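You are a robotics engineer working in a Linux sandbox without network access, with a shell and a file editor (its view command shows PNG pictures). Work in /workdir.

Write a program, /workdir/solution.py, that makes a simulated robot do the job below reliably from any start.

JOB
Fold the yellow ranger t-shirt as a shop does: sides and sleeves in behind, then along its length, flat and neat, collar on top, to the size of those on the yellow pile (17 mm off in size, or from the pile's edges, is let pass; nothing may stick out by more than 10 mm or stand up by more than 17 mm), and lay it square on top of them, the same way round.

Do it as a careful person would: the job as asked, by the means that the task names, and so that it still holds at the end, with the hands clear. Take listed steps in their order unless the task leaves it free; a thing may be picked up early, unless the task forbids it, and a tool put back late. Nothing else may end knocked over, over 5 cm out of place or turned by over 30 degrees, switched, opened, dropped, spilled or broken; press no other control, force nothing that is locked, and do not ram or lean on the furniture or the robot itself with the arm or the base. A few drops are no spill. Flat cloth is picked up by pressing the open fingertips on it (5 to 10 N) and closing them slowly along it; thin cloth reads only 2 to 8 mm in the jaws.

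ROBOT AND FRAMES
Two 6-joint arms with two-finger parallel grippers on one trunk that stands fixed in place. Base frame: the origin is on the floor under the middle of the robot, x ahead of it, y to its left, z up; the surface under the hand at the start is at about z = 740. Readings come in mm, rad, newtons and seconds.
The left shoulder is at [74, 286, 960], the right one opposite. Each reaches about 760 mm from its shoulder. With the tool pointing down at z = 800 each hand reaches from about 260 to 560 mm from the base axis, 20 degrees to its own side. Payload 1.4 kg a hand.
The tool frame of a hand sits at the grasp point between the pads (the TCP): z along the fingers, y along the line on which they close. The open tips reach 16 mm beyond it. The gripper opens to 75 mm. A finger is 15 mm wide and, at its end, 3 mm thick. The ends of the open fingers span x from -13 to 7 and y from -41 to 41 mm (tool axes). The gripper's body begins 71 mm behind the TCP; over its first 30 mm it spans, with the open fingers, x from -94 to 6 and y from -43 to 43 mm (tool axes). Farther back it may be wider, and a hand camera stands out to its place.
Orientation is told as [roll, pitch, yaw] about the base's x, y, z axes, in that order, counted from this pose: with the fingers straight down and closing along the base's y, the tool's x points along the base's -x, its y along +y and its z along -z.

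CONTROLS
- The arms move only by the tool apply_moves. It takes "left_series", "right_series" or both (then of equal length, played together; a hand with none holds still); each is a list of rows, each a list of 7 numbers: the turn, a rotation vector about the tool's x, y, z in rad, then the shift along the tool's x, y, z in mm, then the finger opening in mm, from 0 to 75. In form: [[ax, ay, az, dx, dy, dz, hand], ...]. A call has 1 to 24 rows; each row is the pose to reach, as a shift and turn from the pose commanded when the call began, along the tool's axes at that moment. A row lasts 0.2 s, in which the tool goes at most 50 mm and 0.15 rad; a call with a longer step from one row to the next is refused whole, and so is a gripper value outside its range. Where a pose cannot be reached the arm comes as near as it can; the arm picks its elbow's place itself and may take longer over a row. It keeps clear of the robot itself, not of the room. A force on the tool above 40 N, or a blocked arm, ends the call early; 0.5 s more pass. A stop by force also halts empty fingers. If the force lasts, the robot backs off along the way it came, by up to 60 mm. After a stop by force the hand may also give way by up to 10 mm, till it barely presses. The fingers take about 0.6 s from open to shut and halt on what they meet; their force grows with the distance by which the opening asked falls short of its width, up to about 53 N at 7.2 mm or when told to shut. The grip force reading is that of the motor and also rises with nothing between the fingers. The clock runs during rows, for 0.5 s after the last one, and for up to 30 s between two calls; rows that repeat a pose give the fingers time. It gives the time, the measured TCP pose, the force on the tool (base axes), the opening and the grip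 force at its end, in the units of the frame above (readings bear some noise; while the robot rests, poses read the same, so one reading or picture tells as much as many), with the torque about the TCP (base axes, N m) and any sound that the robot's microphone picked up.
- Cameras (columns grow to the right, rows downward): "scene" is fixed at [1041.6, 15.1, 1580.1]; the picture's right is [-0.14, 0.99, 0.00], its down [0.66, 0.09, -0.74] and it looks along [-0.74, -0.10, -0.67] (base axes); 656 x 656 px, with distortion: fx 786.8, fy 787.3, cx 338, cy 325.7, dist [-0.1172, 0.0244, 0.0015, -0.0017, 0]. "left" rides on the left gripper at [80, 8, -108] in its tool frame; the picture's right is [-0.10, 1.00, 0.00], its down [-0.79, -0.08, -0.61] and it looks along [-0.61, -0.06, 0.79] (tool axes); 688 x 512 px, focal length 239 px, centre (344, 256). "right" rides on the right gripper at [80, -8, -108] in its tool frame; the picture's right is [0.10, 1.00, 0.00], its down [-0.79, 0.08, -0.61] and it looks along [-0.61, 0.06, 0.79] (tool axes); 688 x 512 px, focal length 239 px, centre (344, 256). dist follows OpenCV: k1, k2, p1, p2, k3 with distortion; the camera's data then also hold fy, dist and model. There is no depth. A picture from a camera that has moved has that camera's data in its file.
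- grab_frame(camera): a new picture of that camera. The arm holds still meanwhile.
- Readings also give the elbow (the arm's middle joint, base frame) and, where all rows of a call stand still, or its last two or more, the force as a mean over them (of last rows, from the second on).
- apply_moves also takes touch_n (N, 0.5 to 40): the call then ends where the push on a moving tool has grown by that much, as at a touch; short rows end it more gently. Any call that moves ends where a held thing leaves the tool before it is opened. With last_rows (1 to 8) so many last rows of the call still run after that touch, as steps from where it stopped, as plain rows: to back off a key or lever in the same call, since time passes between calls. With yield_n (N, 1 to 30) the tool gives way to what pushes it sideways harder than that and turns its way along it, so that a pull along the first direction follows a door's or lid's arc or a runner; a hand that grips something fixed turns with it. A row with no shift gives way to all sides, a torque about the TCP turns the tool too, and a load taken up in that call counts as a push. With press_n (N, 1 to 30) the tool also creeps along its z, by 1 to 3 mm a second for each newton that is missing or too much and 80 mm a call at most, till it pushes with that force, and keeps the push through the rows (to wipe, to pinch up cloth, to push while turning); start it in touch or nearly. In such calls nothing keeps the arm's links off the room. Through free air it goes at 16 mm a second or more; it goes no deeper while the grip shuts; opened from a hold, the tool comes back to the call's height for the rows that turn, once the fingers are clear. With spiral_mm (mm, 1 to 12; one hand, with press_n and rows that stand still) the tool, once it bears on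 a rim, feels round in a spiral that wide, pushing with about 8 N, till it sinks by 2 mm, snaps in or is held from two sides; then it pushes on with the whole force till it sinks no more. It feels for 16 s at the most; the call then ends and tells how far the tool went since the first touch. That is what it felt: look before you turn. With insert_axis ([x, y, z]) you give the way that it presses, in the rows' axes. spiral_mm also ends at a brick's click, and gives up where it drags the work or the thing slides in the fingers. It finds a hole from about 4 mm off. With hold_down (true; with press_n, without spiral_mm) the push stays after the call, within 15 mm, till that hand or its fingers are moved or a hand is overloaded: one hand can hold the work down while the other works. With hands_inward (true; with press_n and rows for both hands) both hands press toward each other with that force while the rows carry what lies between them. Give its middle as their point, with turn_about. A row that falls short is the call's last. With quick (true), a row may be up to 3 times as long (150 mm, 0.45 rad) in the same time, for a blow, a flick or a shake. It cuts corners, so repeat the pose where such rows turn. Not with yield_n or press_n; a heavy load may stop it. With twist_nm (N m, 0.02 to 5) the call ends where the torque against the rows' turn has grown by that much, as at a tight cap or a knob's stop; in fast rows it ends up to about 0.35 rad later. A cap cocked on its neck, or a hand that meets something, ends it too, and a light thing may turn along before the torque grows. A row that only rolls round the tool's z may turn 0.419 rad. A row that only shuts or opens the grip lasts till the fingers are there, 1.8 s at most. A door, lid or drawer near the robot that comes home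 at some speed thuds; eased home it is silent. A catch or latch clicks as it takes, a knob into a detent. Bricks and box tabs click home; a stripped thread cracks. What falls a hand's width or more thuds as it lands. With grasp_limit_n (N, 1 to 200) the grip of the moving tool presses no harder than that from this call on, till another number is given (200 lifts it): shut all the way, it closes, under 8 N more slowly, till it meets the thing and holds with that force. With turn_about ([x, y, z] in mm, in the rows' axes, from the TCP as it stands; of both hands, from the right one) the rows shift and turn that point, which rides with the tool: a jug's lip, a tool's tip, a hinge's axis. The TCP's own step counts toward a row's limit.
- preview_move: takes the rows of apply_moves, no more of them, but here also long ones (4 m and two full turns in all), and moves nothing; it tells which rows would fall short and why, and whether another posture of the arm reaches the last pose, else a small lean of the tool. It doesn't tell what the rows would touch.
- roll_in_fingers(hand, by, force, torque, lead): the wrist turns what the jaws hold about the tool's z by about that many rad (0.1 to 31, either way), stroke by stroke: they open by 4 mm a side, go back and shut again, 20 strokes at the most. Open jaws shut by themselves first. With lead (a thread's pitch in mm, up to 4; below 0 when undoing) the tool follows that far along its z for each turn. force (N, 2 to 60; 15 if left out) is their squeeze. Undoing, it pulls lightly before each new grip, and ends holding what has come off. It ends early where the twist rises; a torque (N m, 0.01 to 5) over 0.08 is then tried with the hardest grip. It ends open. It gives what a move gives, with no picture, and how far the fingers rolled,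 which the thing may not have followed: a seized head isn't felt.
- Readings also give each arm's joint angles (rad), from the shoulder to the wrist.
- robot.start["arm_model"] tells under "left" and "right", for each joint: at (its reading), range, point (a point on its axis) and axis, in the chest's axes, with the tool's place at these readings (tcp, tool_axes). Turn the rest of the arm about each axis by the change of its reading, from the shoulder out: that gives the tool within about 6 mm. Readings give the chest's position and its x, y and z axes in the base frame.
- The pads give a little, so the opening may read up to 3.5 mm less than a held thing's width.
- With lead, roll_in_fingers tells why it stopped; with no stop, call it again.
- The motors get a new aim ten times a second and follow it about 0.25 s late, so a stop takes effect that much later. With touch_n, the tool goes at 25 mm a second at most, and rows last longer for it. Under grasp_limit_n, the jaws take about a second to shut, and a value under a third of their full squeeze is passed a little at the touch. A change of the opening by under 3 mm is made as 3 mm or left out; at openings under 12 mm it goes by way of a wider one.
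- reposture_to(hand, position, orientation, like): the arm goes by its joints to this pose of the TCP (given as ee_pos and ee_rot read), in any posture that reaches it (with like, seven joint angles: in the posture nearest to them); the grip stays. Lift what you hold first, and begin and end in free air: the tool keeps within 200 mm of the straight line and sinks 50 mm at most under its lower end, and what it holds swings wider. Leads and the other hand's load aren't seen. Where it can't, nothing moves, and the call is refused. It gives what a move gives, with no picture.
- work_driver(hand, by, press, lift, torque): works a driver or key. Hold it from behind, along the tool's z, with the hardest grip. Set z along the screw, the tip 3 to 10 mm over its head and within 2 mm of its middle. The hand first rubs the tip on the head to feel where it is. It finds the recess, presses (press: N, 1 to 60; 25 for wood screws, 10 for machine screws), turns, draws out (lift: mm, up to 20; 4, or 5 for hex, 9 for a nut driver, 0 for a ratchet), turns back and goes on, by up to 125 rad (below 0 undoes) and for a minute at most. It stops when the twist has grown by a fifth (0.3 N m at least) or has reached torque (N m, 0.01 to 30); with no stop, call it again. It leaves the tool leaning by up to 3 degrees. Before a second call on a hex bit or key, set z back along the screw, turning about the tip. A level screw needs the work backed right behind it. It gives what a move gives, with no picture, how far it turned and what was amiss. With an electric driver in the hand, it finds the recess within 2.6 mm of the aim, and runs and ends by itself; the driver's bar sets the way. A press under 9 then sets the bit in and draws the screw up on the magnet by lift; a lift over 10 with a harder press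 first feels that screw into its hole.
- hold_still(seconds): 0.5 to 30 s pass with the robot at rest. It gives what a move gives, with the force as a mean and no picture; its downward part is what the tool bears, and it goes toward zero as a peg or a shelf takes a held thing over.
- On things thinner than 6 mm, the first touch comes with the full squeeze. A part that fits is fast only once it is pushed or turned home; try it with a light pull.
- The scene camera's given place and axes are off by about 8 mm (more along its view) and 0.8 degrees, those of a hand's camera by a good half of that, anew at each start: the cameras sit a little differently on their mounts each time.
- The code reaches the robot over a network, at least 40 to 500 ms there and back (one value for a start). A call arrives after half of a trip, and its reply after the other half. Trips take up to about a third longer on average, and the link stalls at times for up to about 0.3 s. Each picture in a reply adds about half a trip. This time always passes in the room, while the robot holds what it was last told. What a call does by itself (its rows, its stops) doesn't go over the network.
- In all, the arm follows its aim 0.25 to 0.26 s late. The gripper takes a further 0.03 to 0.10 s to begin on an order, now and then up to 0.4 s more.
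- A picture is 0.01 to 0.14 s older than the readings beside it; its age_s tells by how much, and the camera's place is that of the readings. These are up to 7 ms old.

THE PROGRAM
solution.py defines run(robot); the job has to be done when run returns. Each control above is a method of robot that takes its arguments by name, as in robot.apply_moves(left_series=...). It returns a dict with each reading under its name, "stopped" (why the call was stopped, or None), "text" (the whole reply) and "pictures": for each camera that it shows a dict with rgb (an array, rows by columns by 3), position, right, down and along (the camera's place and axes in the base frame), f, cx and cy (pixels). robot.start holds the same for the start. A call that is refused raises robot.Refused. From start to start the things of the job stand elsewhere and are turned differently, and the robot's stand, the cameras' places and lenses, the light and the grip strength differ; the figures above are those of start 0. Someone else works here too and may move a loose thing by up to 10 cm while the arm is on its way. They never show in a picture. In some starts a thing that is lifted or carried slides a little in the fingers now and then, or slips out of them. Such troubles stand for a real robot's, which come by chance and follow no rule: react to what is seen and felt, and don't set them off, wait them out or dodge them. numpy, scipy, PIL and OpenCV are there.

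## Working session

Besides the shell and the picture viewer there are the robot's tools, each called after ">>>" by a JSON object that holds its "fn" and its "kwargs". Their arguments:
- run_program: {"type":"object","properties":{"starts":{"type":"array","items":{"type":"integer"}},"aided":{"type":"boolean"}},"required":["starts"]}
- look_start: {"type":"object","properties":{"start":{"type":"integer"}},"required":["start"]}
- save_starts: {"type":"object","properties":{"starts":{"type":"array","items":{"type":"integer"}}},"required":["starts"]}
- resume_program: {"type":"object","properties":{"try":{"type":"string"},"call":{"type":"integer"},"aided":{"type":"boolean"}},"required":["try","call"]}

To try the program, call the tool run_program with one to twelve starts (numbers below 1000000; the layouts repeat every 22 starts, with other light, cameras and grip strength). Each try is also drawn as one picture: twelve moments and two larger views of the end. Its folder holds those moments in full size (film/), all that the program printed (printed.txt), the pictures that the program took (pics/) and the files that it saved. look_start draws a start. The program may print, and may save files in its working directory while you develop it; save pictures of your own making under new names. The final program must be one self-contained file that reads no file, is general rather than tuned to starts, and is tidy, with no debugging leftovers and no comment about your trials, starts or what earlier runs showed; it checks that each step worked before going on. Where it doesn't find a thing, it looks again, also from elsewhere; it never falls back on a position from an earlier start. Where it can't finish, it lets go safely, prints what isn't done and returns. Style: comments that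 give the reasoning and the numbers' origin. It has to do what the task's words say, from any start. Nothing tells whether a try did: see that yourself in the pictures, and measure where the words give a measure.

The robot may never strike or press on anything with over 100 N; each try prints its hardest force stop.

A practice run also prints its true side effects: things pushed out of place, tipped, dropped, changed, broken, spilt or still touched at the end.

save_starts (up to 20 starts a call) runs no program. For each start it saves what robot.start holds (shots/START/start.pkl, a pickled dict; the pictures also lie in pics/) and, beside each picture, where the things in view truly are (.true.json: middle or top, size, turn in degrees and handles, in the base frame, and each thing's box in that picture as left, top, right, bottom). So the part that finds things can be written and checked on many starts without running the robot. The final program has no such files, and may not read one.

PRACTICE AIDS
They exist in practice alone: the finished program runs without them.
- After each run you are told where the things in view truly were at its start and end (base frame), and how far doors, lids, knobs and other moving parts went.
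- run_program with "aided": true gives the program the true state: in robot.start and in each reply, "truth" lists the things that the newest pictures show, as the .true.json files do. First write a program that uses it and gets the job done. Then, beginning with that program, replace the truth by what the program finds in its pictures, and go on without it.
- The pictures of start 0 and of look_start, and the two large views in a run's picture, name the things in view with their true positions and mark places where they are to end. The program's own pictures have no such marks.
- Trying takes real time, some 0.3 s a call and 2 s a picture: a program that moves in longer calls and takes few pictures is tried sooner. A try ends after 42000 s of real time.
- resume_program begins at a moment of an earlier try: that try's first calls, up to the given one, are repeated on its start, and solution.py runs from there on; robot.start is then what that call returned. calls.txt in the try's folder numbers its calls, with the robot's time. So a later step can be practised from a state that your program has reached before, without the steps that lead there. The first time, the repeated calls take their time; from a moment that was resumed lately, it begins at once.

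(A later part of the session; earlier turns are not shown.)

```bash
cd /workdir && ls && wc -l src/*.py && cat build.sh && cat src/d_job.py
```

```text
build.sh
callno.sh
dev
pics
res.sh
runs
shots
solution.py
src
start0
   175 src/a_geom.py
   268 src/b_vision.py
   287 src/c_rig.py
   291 src/c_rig_043.py
   264 src/c_rig_047.py
   635 src/d_job.py
   387 src/d_job_024.py
   412 src/d_job_026.py
   458 src/d_job_027.py
   452 src/d_job_028.py
   452 src/d_job_032.py
   458 src/d_job_035.py
   446 src/d_job_037.py
   447 src/d_job_038.py
   459 src/d_job_040.py
   474 src/d_job_041.py
   466 src/d_job_043.py
   585 src/d_job_044.py
   592 src/d_job_045.py
   611 src/d_job_046.py
   616 src/d_job_047.py
    93 src/dev.py
    96 src/hybrid.py
    43 src/lab.py
    16 src/look_test.py
    14 src/prev_test.py
   458 src/push_test.py
   454 src/stiff_test.py
 10409 total
# build.sh main.py : development build
cd /workdir; cat src/a_geom.py src/b_vision.py src/c_rig.py src/dev.py "$@" > solution.py
# ----------------------------------------------------------------------- job

def jaws(hand, frame, place, z, opening=0, share=1):
    """The station that holds a packet's side, with its lower fingertip at a place in the frame.

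    The hand leans 55 degrees, which leaves the cloth almost level, and points 55 degrees
    inward, which keeps its camera clear of the packet and of the trunk."""
    k = np.r_[frame.at(*place), z, frame.angle, unit(frame.angle - hand.side * rad(55)) * rad(55) * share]
    k[:3] -= hand.side * pose_of(k)[1][:, 1] * opening / 2
    return k


class Job:
    def __init__(self, robot):
        self.rig = Rig(robot)
        self.views = [View(hand, robot.start['pictures'][hand.name]) for hand in self.rig.hands]
        self.pile = self.home = None
        self.pile_top = PILE_TOP

    # ---- finding things

    def find_shirt(self):
        """Find the spread shirt, and calibrate both hands on it."""
        rig = self.rig
        guess = SPREAD.search(self.views[:2], TABLE)[0].at(220, 0)
        for spot in (np.clip(guess, (380, -200), (540, 200)), (450, 0), (450, 200), (450, -200)):
            for hand in rig.hands:
                hand.recalibrate(NO_ERROR)
            views = [rig.look(hand, np.array(spot, float), rad(-75 * hand.side)) for hand in rig.hands]
            shirt, score = SPREAD.search(views, TABLE)
            D.say('search', shirt, score)  #dev
            if score < 0.5:
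                continue
            shirt = calibrate(views, shirt)
            # Views from several sides and heights tell the joints' offsets apart.
            for hand in rig.hands[::-1]:
                for a, b, yaw, distance in ((200, 0, 45, 440), (60, 120, 10, 270), (320, 150, -60, 270)):
                    views.append(rig.look(hand, shirt.at(a, b * hand.side), rad(yaw * hand.side), distance))
            shirt = calibrate(views, shirt)
            outlines = [view.outline(TABLE)[:2] for view in views]
            seen = SPREAD.fit(shirt, *map(np.vstack, zip(*outlines)), reach=())[1]
            # A view that disagrees means that the shirt was moved meanwhile.
            agree = min(SPREAD.agreement(shirt, *outline) for outline in outlines)
            D.say('shirt', shirt, 'seen', seen, 'agree', agree)  #dev
            if seen > 0.85 and agree > 0.6:
                self.shirt, self.views = shirt, self.views[:2] + views
                self.taken = shirt.world((SHIRT - [220, 0]) * 1.1 + [220, 0])
                return
        raise Failed('the spread shirt was not found')

    def find_pile(self, expected=None):
        """Find the pile and the way its collars point, if need be near the frame expected for its middle."""
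        z, ignore = self.pile_top - 12, [self.taken]
        spot = (expected or ON_PILE.search(self.views, z, ignore)[0]).origin
        for spot, yaw in ((spot, 0), (spot, -50), ((400, -450), 50), ((400, -650), 0)):
            view = self.rig.look(self.rig.right, np.array(spot, float), rad(yaw), 380, z)
            rough, score = ON_PILE.search([view], z, ignore)
            if score > 0.5 and norm(rough.origin - spot) > 40:
                view = self.rig.look(self.rig.right, rough.origin, rad(yaw), 380, z)
                rough, score = ON_PILE.search([view], z, ignore)
            printed = view.print_middle(rough.origin, self.pile_top)
            D.say('pile search', rough, score, printed)  #dev
            if score < 0.6 or printed is None:
                continue
            points, normals, _ = view.outline(z)
            near = (abs(rough.local(points)) < 140).all(1) & ((normals * (points - rough.origin)).sum(1) > 50)
            try:
                pile = Oblong(points[near], normals[near], rough.angle)
                # The print lies off the middle, away from the collar.
                pile = Oblong(points[near], normals[near], expected.angle if expected else bearing(pile.middle.origin - printed))
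            except Failed:
                continue
            D.say('pile', pile, pile.local(printed).round())  #dev
            if (abs([pile.length, pile.width] - FOLDED) < 32).all():
                self.pile, self.printed = pile, printed
                return
        raise Failed('no neat pile is to be seen')

    def find_things(self):
        self.find_shirt()
        self.find_pile()

    def shirt_edge(self, view, z, xy, reach):
        """Points and normals of the cloth's edge round a place, without those of the pile."""
        points, normals, _ = view.outline(z)
        off_pile = np.ones(len(points), bool)
        for height in (TABLE, (TABLE + PILE_TOP) / 2, PILE_TOP):
            q = self.pile.local(view.on_plane(view.edge, height)) - [FOLDED[0] / 2, 0]
            off_pile &= (abs(q) > FOLDED / 2 + 15).any(1)
        keep = off_pile & (norm(points - xy) < reach)
        return points[keep], normals[keep]

    def measure(self, name, expected, length, z, looks):
        """The outline of the strip or the packet, which must have about that length and the pile's width.

        Each group of looks, (hand, yaw), is judged together; the next is for looking again."""
        xy = expected.at(length / 2, 0)
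        for group in looks:
            edges = [self.shirt_edge(self.rig.look(hand, xy, yaw, z=z), z, xy, length / 2 + 120) for hand, yaw in group]
            try:
                found = Oblong(*map(np.vstack, zip(*edges)), expected.angle)
                each = [Oblong(*edge, expected.angle).middle.origin for edge in edges]
                if len(edges) > 1: D.say('each', [Oblong(*e, expected.angle) for e in edges])  #dev
            except Failed:
                continue
            D.say(name, found, [(round(found.side_at(a, 1)), round(found.side_at(a, -1))) for a in (40, length / 2, length - 50)])  #dev
            # The cloth's thickness alone sets two views about 10 mm apart.
            agreed = norm(each[0] - each[-1]) < 20 or group is looks[-1]
            if agreed and abs(found.length - length) < 45 and abs(found.width - FOLDED[1]) < 45:
                return found
            xy = found.middle.origin
        raise Failed('the folded shirt has not come out in shape')

    def measure_strip(self):
        yaw = (self.shirt.angle - rad(30)) % np.pi - rad(60)
        return self.measure('strip', self.shirt, 430, TABLE + 5, [[(self.rig.right, yaw)], [(self.rig.left, -yaw)]])

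    def measure_packet(self):
        # A thick packet looks skewed from one side, so both hands look.
        looks = [[(hand, -hand.side * rad(yaw)) for hand in self.rig.hands] for yaw in (30, -20)]
        return self.measure('packet', self.shirt, 215, TABLE + 10, looks)

    # ---- folding

    def fold_line(self, side):
        """The least awkward grips on one side's fold line: their strain, side, and a station for each hand."""
        rig, shirt = self.rig, self.shirt
        total, grips = 0, {}
        # Each hand grips as near its end of the line, as square to it and as upright as it can.
        # The shoulder's end counts more: cloth beyond that hand droops and rounds the corner off.
        ends = (((40, 50, 60, 70), 100), ((398, 388, 378, 365, 350, 335), 35))
        for hand, (places, mm_per_rad) in zip((rig.right, rig.left)[::side], ends):
            options = []
            for a, twist, lean in product(places, rad([0, 15, 30]), rad(np.arange(-24, 41, 4))):
                yaw = shirt.angle + side * twist
                k = np.r_[shirt.at(a, side * FOLD_LINE), TABLE, yaw, lean * unit(yaw)]
                beyond = -min(0, hand.slack(k), hand.clearance(moved(k, z=-25)))
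                options.append((abs(a - places[0]) / mm_per_rad + twist + 2 * lean**2 + 20 * beyond, k))
            strain, grips[hand] = min(options, key=lambda option: option[0])
            total += strain
        return total, side, grips

    def pinch_up(self, hand, k, opening, anchor=np.zeros(2), least=2.4):
        """Pinch, and try again wider and harder while the jaws read less than the layers wanted."""
        for more in range(4):
            self.rig.pinch({hand: k}, opening + 3 * more, anchor, press=7 + more)
            if hand.gap >= least:
                return
            self.rig.play({hand: [(hand.key, opening)] * 2})
        raise Failed('the fingers got no hold of the cloth')

    def approach_shirt(self):
        """Choose the first fold line and bring the hem's hand over it, making sure that the shirt still lies there."""
        rig = self.rig
        for _ in range(3):
            _, self.side, grips = min(map(self.fold_line, (1, -1)))
            self.hem_hand, self.collar_hand = hand, _ = grips
            D.say('side', self.side, [(self.shirt.local(k[:2]).round(), np.degrees(k[3:]).round()) for k in grips.values()])  #dev
            k = grips[hand]
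            rig.park(self.collar_hand)
            rig.jump(hand, hand.station(k[:2], TABLE + 60, k[3], k[4:]))
            points, normals = self.shirt_edge(rig.view(hand), TABLE, k[:2], 350)
            D.say('THERE', len(points), np.mean(SPREAD.match(self.shirt, points, normals)[0] < 15))  #dev
            if np.sum(SPREAD.match(self.shirt, points, normals)[0] < 15) > 0.5 * len(points):
                return grips
            self.find_things()
        raise Failed('the shirt does not stay where it was seen')

    def lay_face_down(self, grips, inward, aside):
        """Lift the shirt by its fold line till it hangs, and lay it out from the free sleeve on.

        It is laid across the table, where both hands reach all of it."""
        rig, shirt, side = self.rig, self.shirt, self.side
        a_hem, a_collar = (shirt.local(k[:2])[0] for k in grips.values())
        half, middle = (a_collar - a_hem) / 2, sum(grips.values())[:2] / 2
        pile_edge = max(self.pile.at(a, FOLDED[1] / 2)[1] for a in (0, FOLDED[0]))
        self.work_y = max(0, pile_edge + 272)
        angle = rad(80) * side
        laid = Frame(np.array([490, self.work_y + 5]) - 215 * unit(angle), angle)
        back = side * laid.v
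        # The jaws hold 23 mm of cloth, which fall outward when they open.
        end = laid.at(a_hem + half, 0) - back * (FOLD_LINE - 23)
        hang = end + 370 * back
        # Once it is low enough to do so, the collar's hand leans as it did at the pinch: that holds the shoulder out.
        outward = grips[self.collar_hand][4:] @ shirt.u

        def both(steps):
            ways = {hand: [] for hand in grips}
            for xy, share, height in steps:
                yaw = shirt.angle + share * (angle - shirt.angle)
                if 0 < share < 1:
                    # The hem hangs down beside its hand, and must not brush the trunk's beam.
                    xy = np.maximum(xy, [BEAM_EDGE[0] + 45 + (half + a_hem) * np.cos(yaw), -np.inf])
                leans = ((grips[self.hem_hand][4:] + aside) * (1 - share),
                         outward * np.clip((350 - height) / 150, 0, 1) * unit(yaw))
                for hand, end_a, lean in zip(grips, (-half - 3 * share, half + 3 * share), leans):
                    ways[hand].append(hand.station(xy + end_a * unit(yaw), TABLE + height,
                                                   grips[hand][3] + yaw - shirt.angle, lean))
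            return ways

        if not rig.carry(both([(middle + 10 * inward, 0, 50), (middle + 40 * inward, 0.15, 180),
                               ((middle + hang) / 2 + 25 * inward, 0.55, 320), (hang - 45 * back, 0.9, 365), (hang, 1, 365)]),
                         speed=170, dwell=2):
            rig.drop_pinches()
            raise Slipped('the shirt slipped out of the fingers')
        D.say('held', *[hand.gap for hand in grips]); D.shot(rig, 'hangS', 'scene')  #dev
        rig.go(both([(hang + (end + 15 * back - hang) * s, 1, 10 + 310 * (1 - s)) for s in (0.1, 0.25, 0.5, 0.75, 1)]
                    + [(end, 1, 3)]))
        rig.release(rig.hands, -back, sweep=12)
        self.shirt = laid

    def measure_turned(self):
        """Measure the shirt on its face; gives how far the outline of its open half is out of shape at most."""
        rig, side = self.rig, self.side
        xy = self.shirt.at(215, 140 * side)
        for hand in rig.right, rig.left:
            points, normals = self.shirt_edge(rig.look(hand, xy, self.shirt.angle - side * np.pi / 2, z=TABLE + 2), TABLE + 2, xy, 400)
            D.name('S')  #dev
            open_half = side * self.shirt.local(points)[:, 1] > -45
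            shirt, seen = SPREAD.fit(self.shirt, points[open_half], normals[open_half])
            q, n = shirt.local(points) * [1, side], shirt.local(normals + shirt.origin) * [1, side]
            crease = q[(abs(q[:, 0] - 205) < 185) & (n[:, 1] < -0.7) & (q[:, 1] < 0)]
            sleeve = q[(abs(q[:, 0] - 340) < 60) & (q[:, 1] < 300)]
            if seen > 0.2 and min(len(crease), len(sleeve)) > 15:
                break
        else:
            raise Failed('the turned shirt is not to be seen')
        self.shirt = shirt
        # A finger may hide part of the crease, so the points nearest to each end are taken.
        self.crease = np.array([-np.median(crease[np.argsort(abs(crease[:, 0] - a))[:45], 1]) for a in (70, 340)])
        self.sleeve_tip = sleeve[sleeve[:, 1] > sleeve[:, 1].max() - 4].mean(0)
        out_of_shape = cKDTree(q).query(SPREAD.points[SPREAD.points[:, 1] > 30])[0].max()
        D.say('after S', shirt, 'seen', seen, 'first', np.round(self.crease), 'tip', self.sleeve_tip.round(), 'OUT', round(out_of_shape))  #dev
        return out_of_shape

    def turn_over(self):
        """Pick the shirt up along one fold line and lay it down on its face: that side ends behind."""
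        rig, grips = self.rig, self.approach_shirt()
        side, hem_hand, collar_hand = self.side, self.hem_hand, self.collar_hand
        # The near hand leans out of the way of the other arm.
        k, aside = grips[hem_hand], side * self.shirt.v * rad(35)
        self.pinch_up(hem_hand, k, 46)
        rig.go({hem_hand: [hem_hand.station(hem_hand.key[:2], TABLE + 15, k[3], k[4:] + aside)]})
        k = grips[collar_hand]
        rig.jump(collar_hand, collar_hand.station(k[:2], TABLE + 60, k[3], k[4:]))
< truncated lines 288-426 >
...     for dip, depth in ((4, 32), (8, 34), (1, 38), (6, 42), (3, 48))[rig.slips:]:
            held.update({hand: shoulder(hand) - depth for hand in empty})
            rig.pinch({hand: station(hand, held[hand] + 20, TABLE + 1, level=True, wider=0, tilt=-dip) for hand in empty}, 40, -strip.u)
            empty = [hand for hand in empty if hand.gap < 1.4]
            if not empty:
                break
            rig.play({hand: [(hand.key, 40)] * 2 for hand in empty})
            rig.go({hand: [moved(hand.key, z=30), station(hand, 425, TABLE + 60)] for hand in empty})
        else:
            raise Failed('the fingers got no hold of the shoulders')
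        # Lifting draws the strip nearer, so that the hem comes well within reach. Then the hands go
        # over at 95 mm: higher up a sleeve can hang free and swing out, lower they shove the hem along.
        way = ((25, 85), (85, 170), (45, 140), (0, 105), (-60, 95), (-130, 98))
        if not rig.carry({hand: [station(hand, a + da, TABLE + z) for da, z in way] for hand, a in held.items()}, speed=120):
            rig.release(rig.hands, strip.u, sweep=22, opening=30)
            raise Slipped('a shoulder slipped out of the fingers')
        hem, astray = self.find_hem(strip)
        # The point at 384 comes to lie on the hem: that gives the pile's length, with the collar beyond the hem.
        # The collar has strayed sideways a third as far as the hem, and the hands make up the rest.
        way = ((70, 95, 3), (15, 53, 8), (0, 18, 10))
        rig.go({hand: [station(hand, hem + 384 - a + da, TABLE + z, tilt=tilt, aside=np.clip(astray, -22, 22) * 2 / 3)
                       for da, z, tilt in way] for hand, a in held.items()}, speed=120)
        rig.release(rig.hands, -strip.u, sweep=22, opening=30)
        self.shirt = Frame(strip.at(hem + 220, 0), ahead)

    # ---- onto the pile

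    def carrying_ease(self, middle):
        """How well both hands reach the packet's sides on a pile with that middle."""
        fold = Frame(middle.at(-107, 0), middle.angle)
        return min(hand.ease([jaws(hand, fold, (HELD_AT, b * hand.side), PILE_TOP + 10, 35) for b in (58, 120)]
                             + [jaws(hand, fold, (80, 55 * hand.side), PILE_TOP + 90)]) for hand in self.rig.hands)

    def choose_dock(self, home, left_limit):
        """The place for the pile's middle that both hands reach after the shortest and straightest push."""
        if self.carrying_ease(home) > 0.08:
            return home
        arcs = [(length + 1200 * slip**2 + 200 * swing**2, length, slip, swing) for length, slip, swing in product(
            range(40, 400, 20), rad(np.arange(-20, 21, 5)), rad(np.arange(-48, 49, 8))) if abs(swing) < length / 220]
        for _, length, slip, swing in sorted(arcs):
            dock = Frame(home.origin + length * perp(unit(home.angle + swing / 2 + slip)), home.angle + swing)
            if dock.origin[0] >= min(home.origin[0], 345) and dock.origin[1] < left_limit and self.carrying_ease(dock) > 0.14:
                return dock
        raise Failed('the pile cannot be brought within reach of both hands')

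    def push_pile(self, end):
        """Push the pile's middle sideways toward a frame, with both open fingers low on its side, and find it again."""
        rig, hand, start = self.rig, self.rig.right, self.pile.middle
        swing = wrap(end.angle - start.angle)
        along, across = Frame(start.origin, start.angle + swing / 2).local(end.origin)
        face = -np.sign(across)
        # The fingers straddle the line on which the table's friction acts; it has a lever of some 80 mm against turning.
        a = np.clip((80**2 * swing + face * FOLDED[1] / 2 * along) / across - 8, -50, 35)

        def beside(way, share, gap=0, z=0):
            now, over = between(start, end, share), 0
            for _ in range(3):
                k = np.r_[now.at(a, face * (FOLDED[1] / 2 - 2 + gap + over)), TABLE + 3 + face + z,
                          now.angle + face * way[0], -face * now.v * way[1]]
                if face < 0:
                    k = hand.within_reach(k)
                # A hand that has to lean over a far pile meets its top edge first.
                over = 55 * max(0, face * k[4:] @ now.v)
            # A leaning hand is raised till the lowest corner of its fingertips clears the table.
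            return moved(k, z=25 * abs(k[4:] @ now.u) + 9 * way[1])

        def reached(way):
            return list(takewhile(lambda share: hand.ease([beside(way, share)]) > -0.02, np.linspace(0, 1, 9)))

        # The fingers' straight edges face the pile as far as the wrist can turn. Their other
        # edges sweep out to the hand's body, so with those the hand leans well back.
        way = (np.pi / 2, 0)
        if face > 0 and max(reached(way), default=0) < min(1, 45 / abs(across)):
            way = (-np.pi / 2, rad(40))
        shares = reached(way)
        if len(shares) < 2:
            raise Failed("the pile's side is out of reach")
        D.say('PUSH', start, end, 'a', round(a), 'way', np.degrees(way), 'to', shares[-1], 'lean', np.degrees(beside(way, 0, 28)[4:]).round())  #dev
        rig.jump(hand, hand.within_reach(beside(way, 0, 28, 100)))
        rig.go({hand: [beside(way, 0, 28, 10)]}, opening=75, speed=100)
        rig.go({hand: [beside(way, 0, 28), beside(way, 0, 5)]}, speed=60)
        # The joints' friction leaves the tips up to a centimetre off in height, and the lowest shirt is only 21 mm thick.
        rise = 0.6 * np.clip((hand.key - hand.where())[2], -8, 8)
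        rig.go({hand: [beside(way, share, 0, rise) for share in shares[1:]]}, speed=80)
        rig.go({hand: [beside(way, shares[-1], 30, 8), hand.within_reach(beside(way, shares[-1], 35, 110))]})
        self.pile.middle = between(start, end, shares[-1])
        self.find_pile(self.pile.middle)
        D.piles('pushed')  #dev

    def bring_pile_near(self):
        """Where both hands cannot reach over the pile, push it nearer for the time being."""
        self.packet = self.measure_packet()
        D.name('H')  #dev
        self.taken = self.packet.world(np.array([(-20, 120), (240, 120), (240, -120), (-20, -120)]))
        self.find_pile(self.pile.middle)
        self.home = self.pile.middle
        # The right hand needs some 90 mm between the two to get low beside the packet.
        dock = self.choose_dock(self.home, self.packet.middle.origin[1] - FOLDED[1] - 96)
        D.say('DOCK', self.home, dock)  #dev
        if dock is not self.home:
            self.push_pile(dock)

    def let_go_sides(self, held, frame, z):
        """The upper finger opens while the lower one stays, then that one is drawn out from under the edge."""
        off = {hand: hand.key - jaws(hand, frame, place, z) for hand, place in held.items()}
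        self.rig.play({hand: [(off[hand] + jaws(hand, frame, place, z, width - 8), width) for width in (22, 38, 38)]
                       for hand, place in held.items()})
        self.rig.go({hand: [hand.within_reach(off[hand] + jaws(hand, frame, place + [0, back * hand.side], z + rise, 30))
                            for back, rise in ((20, 0), (50, 3), (60, 10), (65, 60))] for hand, place in held.items()}, speed=120)

    def grip_side(self, hand):
        """Pinch both halves of one side of the packet; gives the place that is held."""
        rig, packet = self.rig, self.packet
        out = hand.side * packet.v
        edge = packet.at(HELD_AT, packet.side_at(HELD_AT, hand.side))
        # One fingertip lands on the packet, the other on the table, about a centimetre lower.
        for depth, step in ((42, 9), (46, 5), (44, 13), (50, 7)):
            opening = depth + 13
            attitude = hand.station(edge - (depth + 15) * out, TABLE + 20, packet.angle,
                                    -out * np.arctan2(step, opening), level=True)[3:]
            rig.jump(hand, np.r_[edge, TABLE + 70, attitude])
            edge = edge + (rig.view(hand).edge_beyond(edge, out, TABLE + 3) or 0) * out
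            rig.pinch({hand: np.r_[edge - (depth - opening / 2) * out, TABLE + 4, attitude]}, opening, -out, step=step)
            place = packet.local(edge - (depth - 4) * out)
            rig.go({hand: [hand.within_reach(jaws(hand, packet, place, TABLE + z, share=share))
                           for z, share in ((25, 0.5), (40, 0.9))]}, speed=100)
            # This gives the arm a fresh aim, free of what the push has added to it.
            rig.jump(hand, hand.key)
            rig.go({hand: [hand.within_reach(jaws(hand, packet, place, TABLE + 12))]}, speed=100)
            D.say('SIDE', hand.name[0], hand.gap)  #dev
            # The upper half alone reads under 5 mm in the jaws.
            if hand.gap > 4.9:
                return place
            self.let_go_sides({hand: place}, packet, TABLE + 12)
        raise Failed('the fingers got no hold of the folded shirt')

    def lay_on_pile(self):
        """Hang the packet from its sides near the collar, and lay it down on the pile from the fold on.

        It must not be dragged there: the pile's top shirt would go along."""
        rig, packet = self.rig, self.packet
        touch, rest, taut, ahead, bias = 10, 10, 6, -1, 4.5
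        touch, rest, taut, ahead, bias = D.var('T', (touch, rest, taut, ahead, bias))  #dev
        rig.park(rig.left)
        held = {hand: self.grip_side(hand) + [0, taut * hand.side] for hand in (rig.right, rig.left)}
        # The print gives the place of the pile's top shirt best. The left hand, reaching
        # far across, sags back by some 5 mm, which the turn makes up for.
        middle = Frame(self.printed - PRINT_AT * self.pile.u, self.pile.angle - rad(bias))
        self.goal = goal = Frame(middle.at(ahead - packet.length / 2, -sum(held.values())[1] / 2), middle.angle)

        def both(steps):
            return {hand: [hand.within_reach(jaws(hand, between(packet, goal, share), place - [behind, 0], z))
                           for share, behind, z in steps] for hand, place in held.items()}

        high = PILE_TOP + HELD_AT + 30
        if not rig.carry(both([(0, 0, TABLE + 30), (0, 30, TABLE + 110), (0, 80, high), (0.33, 90, high), (0.67, 100, high),
                               (1, HELD_AT - 45, high)]), speed=130, dwell=3):
            self.let_go_sides(held, packet, TABLE + 12)
            self.packet = self.measure_packet()
            raise Slipped('the folded shirt slipped out of the fingers')
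        D.shot(rig, 'hang', 'scene'); D.say('held', rig.left.gap, rig.right.gap)  #dev
        rig.go(both([(1, (HELD_AT - touch) * s, PILE_TOP + rest + 8 + (HELD_AT - 15) * s) for s in (0.88, 0.7, 0.5, 0.25, 0.1)]), speed=100)
        miss = {hand: np.clip((hand.key - hand.where())[:3], -8, 8) for hand in held}
        rig.go({hand: [moved(k, 0.7 * miss[hand][:2], 0.5 * miss[hand][2])]
                for hand, (k,) in both([(1, 0, PILE_TOP + rest)]).items()}, speed=60)
        D.say('AT', *[(goal.local(h.where()[:2]) - held[h]).round() for h in rig.hands], *[round(h.where()[2] - PILE_TOP) for h in rig.hands])  #dev
        # A finger that has met the pile early is eased off it.
        rig.go({hand: [moved(hand.key, z=max(0, (hand.where() - hand.key)[2] - 6))] for hand in held})
        self.let_go_sides(held, goal, PILE_TOP + rest)
        self.pile_top += 21

    def pat_flat(self):
        """Press the air out of the folds with the open fingertips, and see that the pile is still neat."""
        rig, hand = self.rig, self.rig.right
        D.placed(self, 'one')  #dev
        spots = [(a, -55) for a in (166, 118, 70, 22)] + [(a, 55) for a in (22, 70, 118, 166)]
        stations = [moved(hand.station(self.goal.at(a, b), PILE_TOP + 62, self.goal.angle, level=True), z=-62) for a, b in spots]
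        rig.jump(hand, moved(stations[0], z=60))
        rig.go({hand: [moved(k, z=z) for k in stations for z in (50, 20, -2, 20, 50)]}, opening=50, speed=120)
        D.placed(self, 'pat')  #dev
        self.find_pile(self.pile.middle)

    def put_pile_back(self):
        """Push the pile home again, in as many goes as the wrist needs."""
        for _ in range(4):
            if not self.home or self.pile.middle.local(self.home.origin)[1] > -15:
                break
            self.push_pile(self.home)
        D.piles('end')  #dev
        if self.home and norm(self.pile.middle.origin - self.home.origin) > 45:
            raise Failed('the pile is not back in its place')

    def let_go(self):
        """Set down whatever the hands hold, and open them."""
        rig = self.rig
        shut = [hand for hand in rig.hands if hand.opening == 0]
        if shut:
            over_pile = any(norm(hand.key[:2] - self.pile.middle.origin) < 200 for hand in shut)
            z = (self.pile_top if over_pile else TABLE) + 20
            rig.go({hand: [hand.within_reach(moved(hand.key, z=min(0, z - hand.key[2])))] for hand in shut}, speed=80)
            rig.play({hand: [(hand.key, 40)] * 3 for hand in shut})

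    def clear_hands(self):
        low = [hand for hand in self.rig.hands if hand.key[2] < self.pile_top + 60]
        if low:
            self.rig.go({hand: [hand.within_reach(moved(hand.key, z=80))] for hand in low})
        for hand in self.rig.hands:
            self.rig.park(hand)


def insist(step):
    """Do a step, anew if the cloth slips, three times at most."""
    for _ in range(2):
        try:
            return step()
        except Slipped as slip:
            print('Trying again: %s.' % slip)
    return step()


def carry_out(robot, steps):
    """Do the steps in turn; at the first that fails, say what is left undone."""
    for i, (step, _) in enumerate(steps):
        try:
            if D.skip(step): continue  #dev
            insist(step)
        except (Failed, robot.Refused) as trouble:
            D.say(traceback.format_exc())  #dev
            print('Not done: %s. Reason: %s.' % (', '.join(name for _, name in steps[i:]), trouble))
            return False
    return True


def run(robot):
    job = Job(robot)
    job = D.begin(robot, job)  #dev
    done = carry_out(robot, [
        (job.find_things, 'finding the shirt and the pile'),
        (job.turn_over, 'folding the first side in'),
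        (job.see_it_flat, 'laying the shirt flat on its face'),
        (job.fold_second_side, 'folding the second side in'),
        (job.swing_round, 'turning the shirt round'),
        (job.fold_in_half, 'folding it along its length'),
        (job.bring_pile_near, 'getting at the pile'),
        (job.lay_on_pile, 'laying the shirt on the pile'),
        (job.pat_flat, 'leaving it flat and square')])
    if not done:
        carry_out(robot, [(job.let_go, 'letting go'), (job.clear_hands, 'clearing the hands')])
    done &= carry_out(robot, [(job.put_pile_back, 'putting the pile back')])
    done &= carry_out(robot, [(job.clear_hands, 'clearing the hands')])
    if done:
        print('The shirt lies folded on the pile.')
```

```bash
cd /workdir && cat src/c_rig.py && cat src/dev.py
```

```text
# -------------------------------------------------------------------- motion

class Hand:
    """One arm: its latest readings, its errors, and the station it was last sent to."""

    def __init__(self, name, start):
        self.name, self.side, self.error = name, SIDE[name], NO_ERROR
        self.read(start)
        p, R = self.reading
        place, axes = camera_pose(start['pictures'][name])
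        self.mount = (R.T @ (place - p), R.T @ axes)
        self.key, self.opening = station_of(p, R), 75.0

    def read(self, reply):
        self.reading = (np.array(reply[self.name + '_ee_pos'], float),
                        Rotation.from_euler('xyz', reply[self.name + '_ee_rot']).as_matrix() @ STRAIGHT_DOWN)
        self.gap = reply[self.name + '_finger_gap']

    def true_pose(self, p, R):
        return displaced(p, R, *posture(self.name, p, R)[2:], self.error)

    def command(self, k):
        """The pose to ask for, so that the hand truly gets to the station."""
        p, R = pose_of(k)
        return displaced(p, R, *posture(self.name, p, R)[2:], -self.error)

    def recalibrate(self, error):
        asked = self.command(self.key)
        self.error = error
        self.key = station_of(*self.true_pose(*asked), self.key[3])

    def where(self):
        return station_of(*self.true_pose(*self.reading), self.key[3])

    def joints(self, k):
        """The joint readings at a station, as the robot counts them."""
        q = posture(self.name, *self.command(k))[1]
        return [-self.side * q[0], q[1], 0.0, q[2], q[3], np.pi / 2 + self.side * q[4], -self.side * q[5]]

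    def slack(self, k):
        """How far a station is inside the arm's limits, about in rad; negative if outside."""
        stretch, q, _, _ = posture(self.name, *self.command(k))
        return min((502 - stretch) / 200, q[1] + 1.4, 2.95 - q[2], 1.48 - abs(q[3]), 1.98 - abs(q[5]))

    def clearance(self, k):
        """How far the camera and the wrist stay from the beam that carries the arms, on slack's scale."""
        p, R = self.command(k)
        return min(norm(np.maximum((p + R @ point)[[0, 2]] - BEAM_EDGE, 0)) - radius
                   for point, radius in ((self.mount[0], 32), (WRIST, 58))) / 200

    def ease(self, stations):
        return min(min(self.slack(k), self.clearance(k)) for k in stations)

    def first_in_reach(self, stations):
        tried = []
        for k in stations:
            tried.append((self.slack(k), k))
            if tried[-1][0] >= 0:
                break
        return max(tried, key=lambda t: t[0])[1]

    def outward(self, xy):
        return unit(bearing(xy - BASE[self.name]))

    def station(self, xy, z, yaw, lean=(0, 0), level=False):
        """The station with the least extra lean, outward or inward, that brings it into reach.

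        With level, the hand leans only about its closing line, so that both tips
        stay at one height, as a pinch needs."""
        out = self.outward(np.array(xy))
        if level:
            out = unit(yaw) * np.sign(unit(yaw) @ out)
        return self.first_in_reach(np.r_[xy, z, yaw, lean + extra * out]
                                   for extra in sorted(np.arange(-0.6, 0.8 if level else 1.1, 0.04), key=abs))

    def within_reach(self, k):
        return self.station(k[:2], k[2], k[3], k[4:])


class Rig:
    """Both arms, moved from station to station."""

    def __init__(self, robot):
        self.robot = robot
        self.left, self.right = self.hands = [Hand(name, robot.start) for name in HANDS]
        self.slips = 0
        self.reply = robot.start  #dev

    def other(self, hand):
        return self.left if hand is self.right else self.right

    def take_in(self, reply):
        for hand in self.hands:
            hand.read(reply)
        self.reply = reply  #dev
        return reply

    def jump(self, hand, k):
        """Go by the joints through free air, or straight if the robot finds no such way."""
        if hand.slack(k) < -0.1:
            D.say('UNREACHABLE', hand.name, k.round(2), hand.slack(k))  #dev
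            raise Failed('the %s hand cannot reach its place' % hand.name)
        p, R = hand.command(k)
        try:
            # The hand's errors hold only for the posture that they were measured in.
            reply = self.take_in(self.robot.reposture_to(
                hand=hand.name, position=p.tolist(), like=[float(q) for q in hand.joints(k)],
                orientation=Rotation.from_matrix(R @ STRAIGHT_DOWN).as_euler('xyz').tolist()))
            hand.key = k.copy()
            if reply['stopped'] and norm((hand.where() - k)[:3]) > 30:
                hand.key = hand.where()
                raise Failed('the %s arm was stopped on its way' % hand.name)
            D.note(self, [hand])  #dev
            if norm(np.array(self.reply[hand.name + '_joint angles']) - hand.joints(k)) > 0.3: D.say('POSTURE', self.reply[hand.name + '_joint angles'], np.round(hand.joints(k), 2))  #dev
        except self.robot.Refused as e:
            D.say('REFUSED jump', hand.name, k.round(2), hand.slack(k), e)  #dev
            self.go({hand: [k]})

    def bring(self, stations):
        """Bring both hands to their stations after a look, the looking hand first, as it is in the other's way."""
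        for hand in self.right, self.left:
            self.jump(hand, stations[hand])

    def play(self, rows, stop_at_slip=False, **options):
        """Run rows of (station, opening) for each hand; False if they were cut short."""
        count = len(next(iter(rows.values())))
        for first in range(0, count, 24):
            series = {}
            for hand, path in rows.items():
                p0, R0 = hand.command(hand.key)
                poses = [(*hand.command(k), opening) for k, opening in path[first:first + 24]]
                series[hand.name + '_series'] = [
                    [*turn_vector(R0.T @ R).tolist(), *(R0.T @ (p - p0)).tolist(), float(opening)]
                    for p, R, opening in poses]
                if min(hand.slack(k) for k, _ in path[first:first + 24:2]) < -0.04: D.bad(hand, path)  #dev
            reply = self.take_in(self.robot.apply_moves(**series, **options))
            if 'press_n' in options and not hasattr(D, 'seen'): D.seen = 1; open('reply.txt', 'w').write(reply['text'])  #dev
            row = re.search(r'row (\d+)', reply['stopped'] or '')
            last = min(count, first + (int(row.group(1)) if row else 24)) - 1
            for hand, path in rows.items():
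                hand.key, hand.opening = path[last][0].copy(), path[last][1]
            D.note(self, rows)  #dev
            astray = [hand for hand in rows if reply['stopped'] or (
                hand.name + ' hand out of reach' in reply['text'] and norm((hand.where() - hand.key)[:3]) > 15)]
            for hand in astray:
                hand.key = hand.where()
            if stop_at_slip and not self.holding():
                return False
            # Cloth that only settles in the jaws is also reported as lost, so then the move goes on.
            if reply['stopped'] and ('left the tool' not in reply['stopped'] or options):
                return False
            if reply['stopped'] or (astray and last < count - 1):
                return self.go({hand: [k for k, _ in path[last + (not reply['stopped']):]] for hand, path in rows.items()},
                               opening={hand: path[-1][1] for hand, path in rows.items()},
                               stop_at_slip=stop_at_slip, **options)
        return True

    def go(self, ways, speed=150, opening=None, dwell=0, **options):
        """Move through each hand's list of stations, all hands in step."""
        ways = {hand: np.array([hand.key, *way]) for hand, way in ways.items()}
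        need = 1e-3
        for way in ways.values():
            poses = [pose_of(k) for k in way]
            # A row lasts 0.2 s and may go 50 mm and 0.15 rad; a margin is kept.
            need = np.maximum(need, [max(norm(q - p) / min(0.2 * speed, 40), norm(turn_vector(R.T @ S)) / 0.12)
                                     for (p, R), (q, S) in zip(poses, poses[1:])])
        marks = np.r_[0, np.cumsum(need)]
        times = np.r_[np.linspace(0, marks[-1], int(np.ceil(marks[-1])) + 1)[1:], [marks[-1]] * dwell]
        rows = {}
        for hand, way in ways.items():
            width = hand.opening if opening is None else opening[hand] if isinstance(opening, dict) else opening
            rows[hand] = [(np.array([np.interp(t, marks, x) for x in way.T]), width) for t in times]
        return self.play(rows, **options)

    def holding(self):
        """Whether both hands hold cloth: a single layer reads about 1.6 mm, empty jaws 0."""
        return min(hand.gap for hand in self.hands) > 0.8

    def carry(self, ways, **options):
        """Move cloth with both hands. If one loses it, they go back the way they came, and False is given."""
        ways = {hand: np.array([hand.key, *way]) for hand, way in ways.items()}
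        self.go({hand: way[1:] for hand, way in ways.items()}, stop_at_slip=True, **options)
        if self.holding():
            return True
        self.slips += 1
        D.say('SLIP', *[hand.gap for hand in self.hands])  #dev
        passed = max(1, np.argmin(sum(norm((way - hand.key)[:, :3]) for hand, way in ways.items())))
        self.go({hand: way[:passed][::-1] for hand, way in ways.items()}, speed=120)
        return False

    def drop_pinches(self):
        """Open both hands where they stand, and lift them off the cloth."""
        self.play({hand: [(hand.key, 40)] * 2 for hand in self.hands})
        self.go({hand: [hand.within_reach(moved(hand.key, z=70))] for hand in self.hands})

    def park(self, hand):
        """High up and to its own side, out of the other hand's way and view."""
        k = hand.station((300, 430 * hand.side), 1010, rad(-30 * hand.side))
        if norm((hand.key - k)[:3]) > 40:
            self.jump(hand, k)

    def view(self, hand):
        reply = self.robot.grab_frame(camera=hand.name)
        D.keep(self, hand, reply)  #dev
        return View(hand, reply['pictures'][hand.name])

    def look(self, hand, xy, yaw, distance=440, z=TABLE):
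        """A picture of a place from as nearly straight above as the arm reaches."""
        self.park(self.other(hand))
        # The middle of the part of the picture that the fingers leave free.
        sight = np.array([-np.sin(rad(11)), 0, np.cos(rad(11))])

        def aimed(tilt):
            k = np.r_[0, 0, 0, yaw, tilt * hand.outward(xy) - rad(11) * unit(yaw)]
            p, R = pose_of(k)
            k[:3] = np.r_[xy, z] - distance * R @ sight - R @ hand.mount[0] - p
            return k

        self.jump(hand, hand.first_in_reach(map(aimed, sorted(np.arange(-0.4, 1.0, 0.04), key=abs))))
        if hand.opening < 75:
            self.play({hand: [(hand.key, 75.0)] * 2})
        return self.view(hand)

    def pinch(self, grips, opening, anchor=np.zeros(2), press=7, step=0):
        """Press the open tips on the cloth at the stations, from above, and gather the cloth between them.

        The finger on the side of anchor stays where it is while the other comes to it.
        With a step, that finger stands so many mm higher than the other, on thick cloth.
        Two hands pinch together only as mirror images, as they share the push's axis."""
        self.go({hand: [moved(k, z=30), moved(k, z=12)] for hand, k in grips.items()}, opening=opening)
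        # Most of what the joints' friction leaves over is taken out on the last stretch.
        low = {}
        for hand, k in grips.items():
            miss = np.clip((hand.key - hand.where())[:3], -10, 10)
            low[hand] = moved(k, 0.8 * miss[:2], 3 + 0.5 * miss[2])
        self.go({hand: [k] for hand, k in low.items()})
        # A leaning hand skids along its lean as the soft joints give, so it pushes against that.
        axes = {hand: np.r_[-0.7 * k[4:], -1] for hand, k in low.items()}
        axis = np.mean([hand.command(k)[1].T @ axes[hand] for hand, k in low.items()], 0)
        push = dict(press_n=press, insert_axis=(axis / norm(axis)).tolist())
        self.play({hand: [(k, opening)] * 3 for hand, k in low.items()}, **push)
        # Steps of some mm close slowly; under 12 mm the gripper can only be shut outright.
        widths = [*np.linspace(opening, 13, round((opening - 13) / (5 if step else 7)) + 1)[1:], 0, 0]

        def closing(k, i, width):
            # Over a step, the hand rolls so that both tips stay down as they near each other.
            # The tiny shuffle keeps the tool moving, so that the push is kept up.
            roll = np.arctan2(step, max(width, 16)) - np.arctan2(step, opening)
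            return k + np.r_[anchor * (opening - width) / 2 + 0.7 * (i % 2 == 0) * unit(k[3]), 0, 0, anchor * roll], width

        D.zs = [round(hand.where()[2]) for hand in grips]  #dev
        pressed = self.play({hand: [closing(k, i, width) for i, width in enumerate(widths)] for hand, k in low.items()}, **push)
        D.zs += [round(hand.where()[2]) for hand in grips]  #dev
        if not pressed or max(hand.gap for hand in grips) > 12:
            self.play({hand: [(hand.key, 0)] * 2 for hand in grips})
        # The push has sunk the commanded pose by some 30 mm, the arm being soft.
        self.go({hand: [moved(hand.key, -36 * axis[:2], 36) if pressed else moved(hand.key, z=8)]
                 for hand, axis in axes.items()})
        for hand, axis in axes.items():
            if pressed:
                hand.key[:3] += (hand.key[2] - hand.where()[2] - 4) * axis
            D.say('PINCH', hand.name, 'op', opening, 'gap', hand.gap)  #dev

    def touch_down(self, stations, load, opening, depth=22):
        """Sink past the expected touch, then ease back to load mm beyond it; gives that height."""
        self.go({hand: [moved(k, z=10)] for hand, k in stations.items()}, opening=opening)
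        self.go({hand: [moved(k, z=-depth)] for hand, k in stations.items()}, speed=45)
        heights = {hand: hand.where()[2] - load for hand in stations}
        self.go({hand: [moved(k, z=heights[hand] - k[2])] for hand, k in stations.items()})
        return heights

    def release(self, hands, away, sweep, opening=28):
        """Let pinched cloth go so that its standing ridge falls over toward away.

        The finger on that side opens while the other stays; then that one strokes the ridge over."""
        rows = {}
        for hand in hands:
            side = pose_of(hand.key)[1][:, 1]
            side = side * np.sign(side[:2] @ away)
            side[2] = max(side[2], 0)
            rows[hand] = [(moved(hand.key, side[:2] * width / 2, side[2] * width / 2), width)
                          for width in (opening / 2, opening)]
        self.play(rows)
        self.go({hand: [hand.station(hand.key[:2] + away * sweep * share, hand.key[2] + rise, hand.key[3], hand.key[4:])
                        for share, rise in ((0.5, 5), (1, 10), (1, 40), (0.5, 80))] for hand in hands}, speed=130)


import os, pickle, time, sys, traceback
class Dev:
    def __init__(s):
        s.log=open('log.txt','w'); s.t0=time.time(); s.pics=[]; s.t=0; s.truth=None; s.pile=None; s.P={}
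        m=re.search(r'start(\d+)',os.getcwd()); s.start=int(m.group(1)) if m else -1
    def say(s,*a): print('%5.1f w%4d'%(s.t,time.time()-s.t0),*a,file=s.log,flush=True)
    def who(s):
        n=[]; f=sys._getframe(2)
        while f and len(n)<2:
            if f.f_code.co_name not in('play','go','view','note','keep','<listcomp>','look'): n.append(f.f_code.co_name)
            f=f.f_back
        return '/'.join(n[::-1])
    def note(s,rig,hs):
        r=rig.reply; s.t=r['t']; f=lambda a:','.join('%d'%x for x in np.round(a))
        s.say(s.who(),'|',' | '.join('%s %s e %s F %s g %.1f'%(h.name[0],f(h.where()[:3]),f((h.where()-h.key)[:3]),f(r[h.name+'_wrist_force']),h.gap) for h in hs),(r['stopped'] or '')[:70],[l[:110] for l in r['text'].split('\n') if 'short' in l or 'sound' in l] or '')
    def keep(s,rig,hand,r,name=None,cam=None):
        cam=cam or hand.name; p=dict(r['pictures'][cam]); name=name or s.who().split('/')[-1]
        p['raw']={k:v for k,v in p.items() if k!='rgb'}; p['error']=hand.error.copy(); p['mount']=hand.mount; p['truth']=r.get('truth'); p['key']=hand.key.copy()
        if cam!='scene':
            v=View.__new__(View); v.hand=hand; v.focal=p['f']; c,A=camera_pose(p); R=A@hand.mount[1].T; v.tool=(c-R@hand.mount[0],R); v.joints=posture(hand.name,*v.tool)[2:]
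            c,A,f=v.camera(); p.update(position=c,right=A[:,0],down=A[:,1],along=A[:,2],f=f)
        s.pics.append((name,cam,p)); pickle.dump(s.pics,open('pics.pkl','wb'))
        for t in r.get('truth') or []:
            if 'ranger' in t['name']: s.truth=t
            if 'folded' in t['name'] and t['centre'][2]>785: s.pile=t
            if 'folded' in t['name']: s.P[int((t['centre'][2]-740)//21)]=t
    def shot(s,rig,name,*cams):
        for c in cams: s.keep(rig,rig.left if c=='left' else rig.right,rig.robot.grab_frame(camera=c),name,c)
        s.tell(name)
    def name(s,name):
        if name=='H': s.piles('home')
        s.pics[-1]=(name,)+s.pics[-1][1:]; pickle.dump(s.pics,open('pics.pkl','wb')); s.tell(name)
    def tell(s,name):
        t=s.truth; f=lambda a:str(np.array(a).astype(int).tolist()).replace(' ','')
        if t: s.say('TRUE',name,'top',t['top_z'],'c',f(t['centre']),'own',f(t['own_corners']),'neck',f(t['neck']),'hd',s.heading(t),'sides',f(s.sides(t)),'cor',f(np.array(t['corners'])[:,:2]),'pile',s.pile and (f(s.pile['centre']),s.pile['yaw']+90))
    def sides(s,t):
        c=np.array(t['corners'])[:,:2]; c=np.roll(c,-int(np.argmin(c.sum(1))),0); return norm(np.roll(c,-1,0)-c)
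    def heading(s,t):
        c=np.array(t['corners'])[:,:2]; e=np.roll(c,-1,0)-c; return round(np.degrees(np.angle(((e[:,0]+1j*e[:,1])**4).sum())/4),1)
    def bad(s,hand,path):
        k=min((k for k,_ in path),key=hand.slack); st,q,_,_=posture(hand.name,*hand.command(k)); v=[(502-st)/200,q[1]+1.4,2.95-q[2],1.48-abs(q[3]),1.98-abs(q[5])]
        s.say('PATH slack',hand.name[0],round(min(v),2),'s2346'[int(np.argmin(v))],k[:3].round(),np.degrees(k[3:]).round())
    def rear(s,rig,Q=None,plan=None):
        if s.truth is None: s.pile={'centre':[0,0],'yaw':0}; return plan
        t=s.truth; h=np.array(t['own_corners'])[:2,:2]; f=Frame((h.mean(0)+np.array(t['neck'][:2]))/2,bearing(h[0]-h[1]))
        if Q is not None: s.q=f.local(Q)
        return f.world(s.q)
    K=0.35
    def true_pile(s): return Frame(Frame(s.pile['centre'][:2],rad(s.pile['yaw']+90)).at(-111,0),rad(s.pile['yaw']+90))
    def true_packet(s,near):
        c=np.array(s.truth['corners'])[:,:2]; h=rad(s.heading(s.truth)); h=near+wrap(4*(h-near))/4; f=Frame((0,0),h); q=f.local(c); a=np.sort(q[:,0]); b=np.sort(q[:,1])
        return Frame(f.at(a[:2].mean(),b.mean()),h),a[2:].mean()-a[:2].mean(),b[2:].mean()-b[:2].mean()
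    def piles(s,name):
        if len(s.P)<3: return
        f=Frame(s.P[0]['centre'][:2],rad(s.P[0]['yaw']+90)); s.say('PILE',name,f,*[(*f.local(np.array(s.P[i]['centre'][:2])).round().astype(int).tolist(),int(s.P[i]['yaw']-s.P[0]['yaw'])) for i in(1,2)])
    def rel(s):
        if s.truth is None: return
        N=s.true_pile(); t,l,w=s.true_packet(N.angle); s.say('REL nose',N.local(t.origin).round(),'neck',N.local(np.array(s.truth['neck'][:2])).round(),'turn',round(np.degrees(t.angle-N.angle),1),'size',round(l),round(w),'top',s.truth['top_z'])
    def placed(s,job,name):
        pile=job.pile; hand=job.rig.right; job.rig.look(hand,pile.middle.origin,pile.angle+rad(75),370,PILE_TOP+14)
        s.pics[-1][2].update(pile=dict(pile.__dict__,middle=pile.middle.origin),packet=dict(job.packet.__dict__,middle=0)); s.name(name); s.rel()
        job.rig.go({hand:[hand.within_reach(moved(hand.key,-75*hand.outward(hand.key[:2])))]}); job.rig.view(hand); s.pics[-1]=(name+'2',)+s.pics[-1][1:]; pickle.dump(s.pics,open('pics.pkl','wb'))
    def begin(s,robot,job):
        s.V=s.start//22; old,s.first=s.resume(robot); s.job=old or job; return s.job
    def skip(s,step):
        n=step.__name__
        if s.first and n!=s.first: return True
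        s.first=None
        if n in STEPS: s.save(s.job,n)
    def pick(s,*a): return a[s.V%len(a)]
    def save(s,job,step):
        F=lambda f:(type(f).__name__,{k:v for k,v in f.__dict__.items() if k!='middle'}); d={k:(('F',)+F(v) if isinstance(v,Frame) else ('H',v.name) if isinstance(v,Hand) else ('V',v)) for k,v in job.__dict__.items() if k not in('rig','views','first_views')}
        pickle.dump((d,[dict(h.__dict__) for h in job.rig.hands],s.t),open('state_%s.pkl'%step,'wb')); s.say('STATE',step)
    def resume(s,robot):
        t0=robot.start['t']
        if t0<5: return None,None
        import glob
        f=[f for f in sorted(glob.glob('/workdir/runs/*_start%d/state_*.pkl'%s.start)) if abs(pickle.load(open(f,'rb'))[2]-t0)<0.06][0]; s.say('RESUMED',f); s.t=t0
        d,hs,t=pickle.load(open(f,'rb')); job=Job.__new__(Job); rig=job.rig=Rig.__new__(Rig); rig.robot=robot; rig.reply=robot.start; rig.hands=[]
        for x in hs: h=Hand.__new__(Hand); h.__dict__=x; rig.hands.append(h)
        rig.left,rig.right=rig.hands; job.views=job.first_views=[]; s.V=int(re.search(r'(\d+)_start',os.getcwd()).group(1))-BASE_RUN
        for k,v in d.items():
            if v[0]=='F': C=globals()[v[1]]; x=C.__new__(C); x.__dict__=v[2]; x.middle=Frame(x.at(getattr(x,'length',0)/2,0),x.angle)
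            else: x=getattr(rig,v[1]) if v[0]=='H' else v[1]
            setattr(job,k,x)
        step=f.split('state_')[1][:-4]
        return job,step
    def var(s,name,default):
        v=VARS.get(name); v=default if v is None else v[s.V%len(v)]
        if name in VARS and name not in('STOP','Y','U'): s.say('VAR',name,v)
        return v
VARS={}; BASE_RUN=0; STEPS=['turn_over','see_it_flat','fold_second_side','swing_round','fold_in_half','bring_pile_near','lay_on_pile','pat_flat','put_pile_back']
D=Dev()
```

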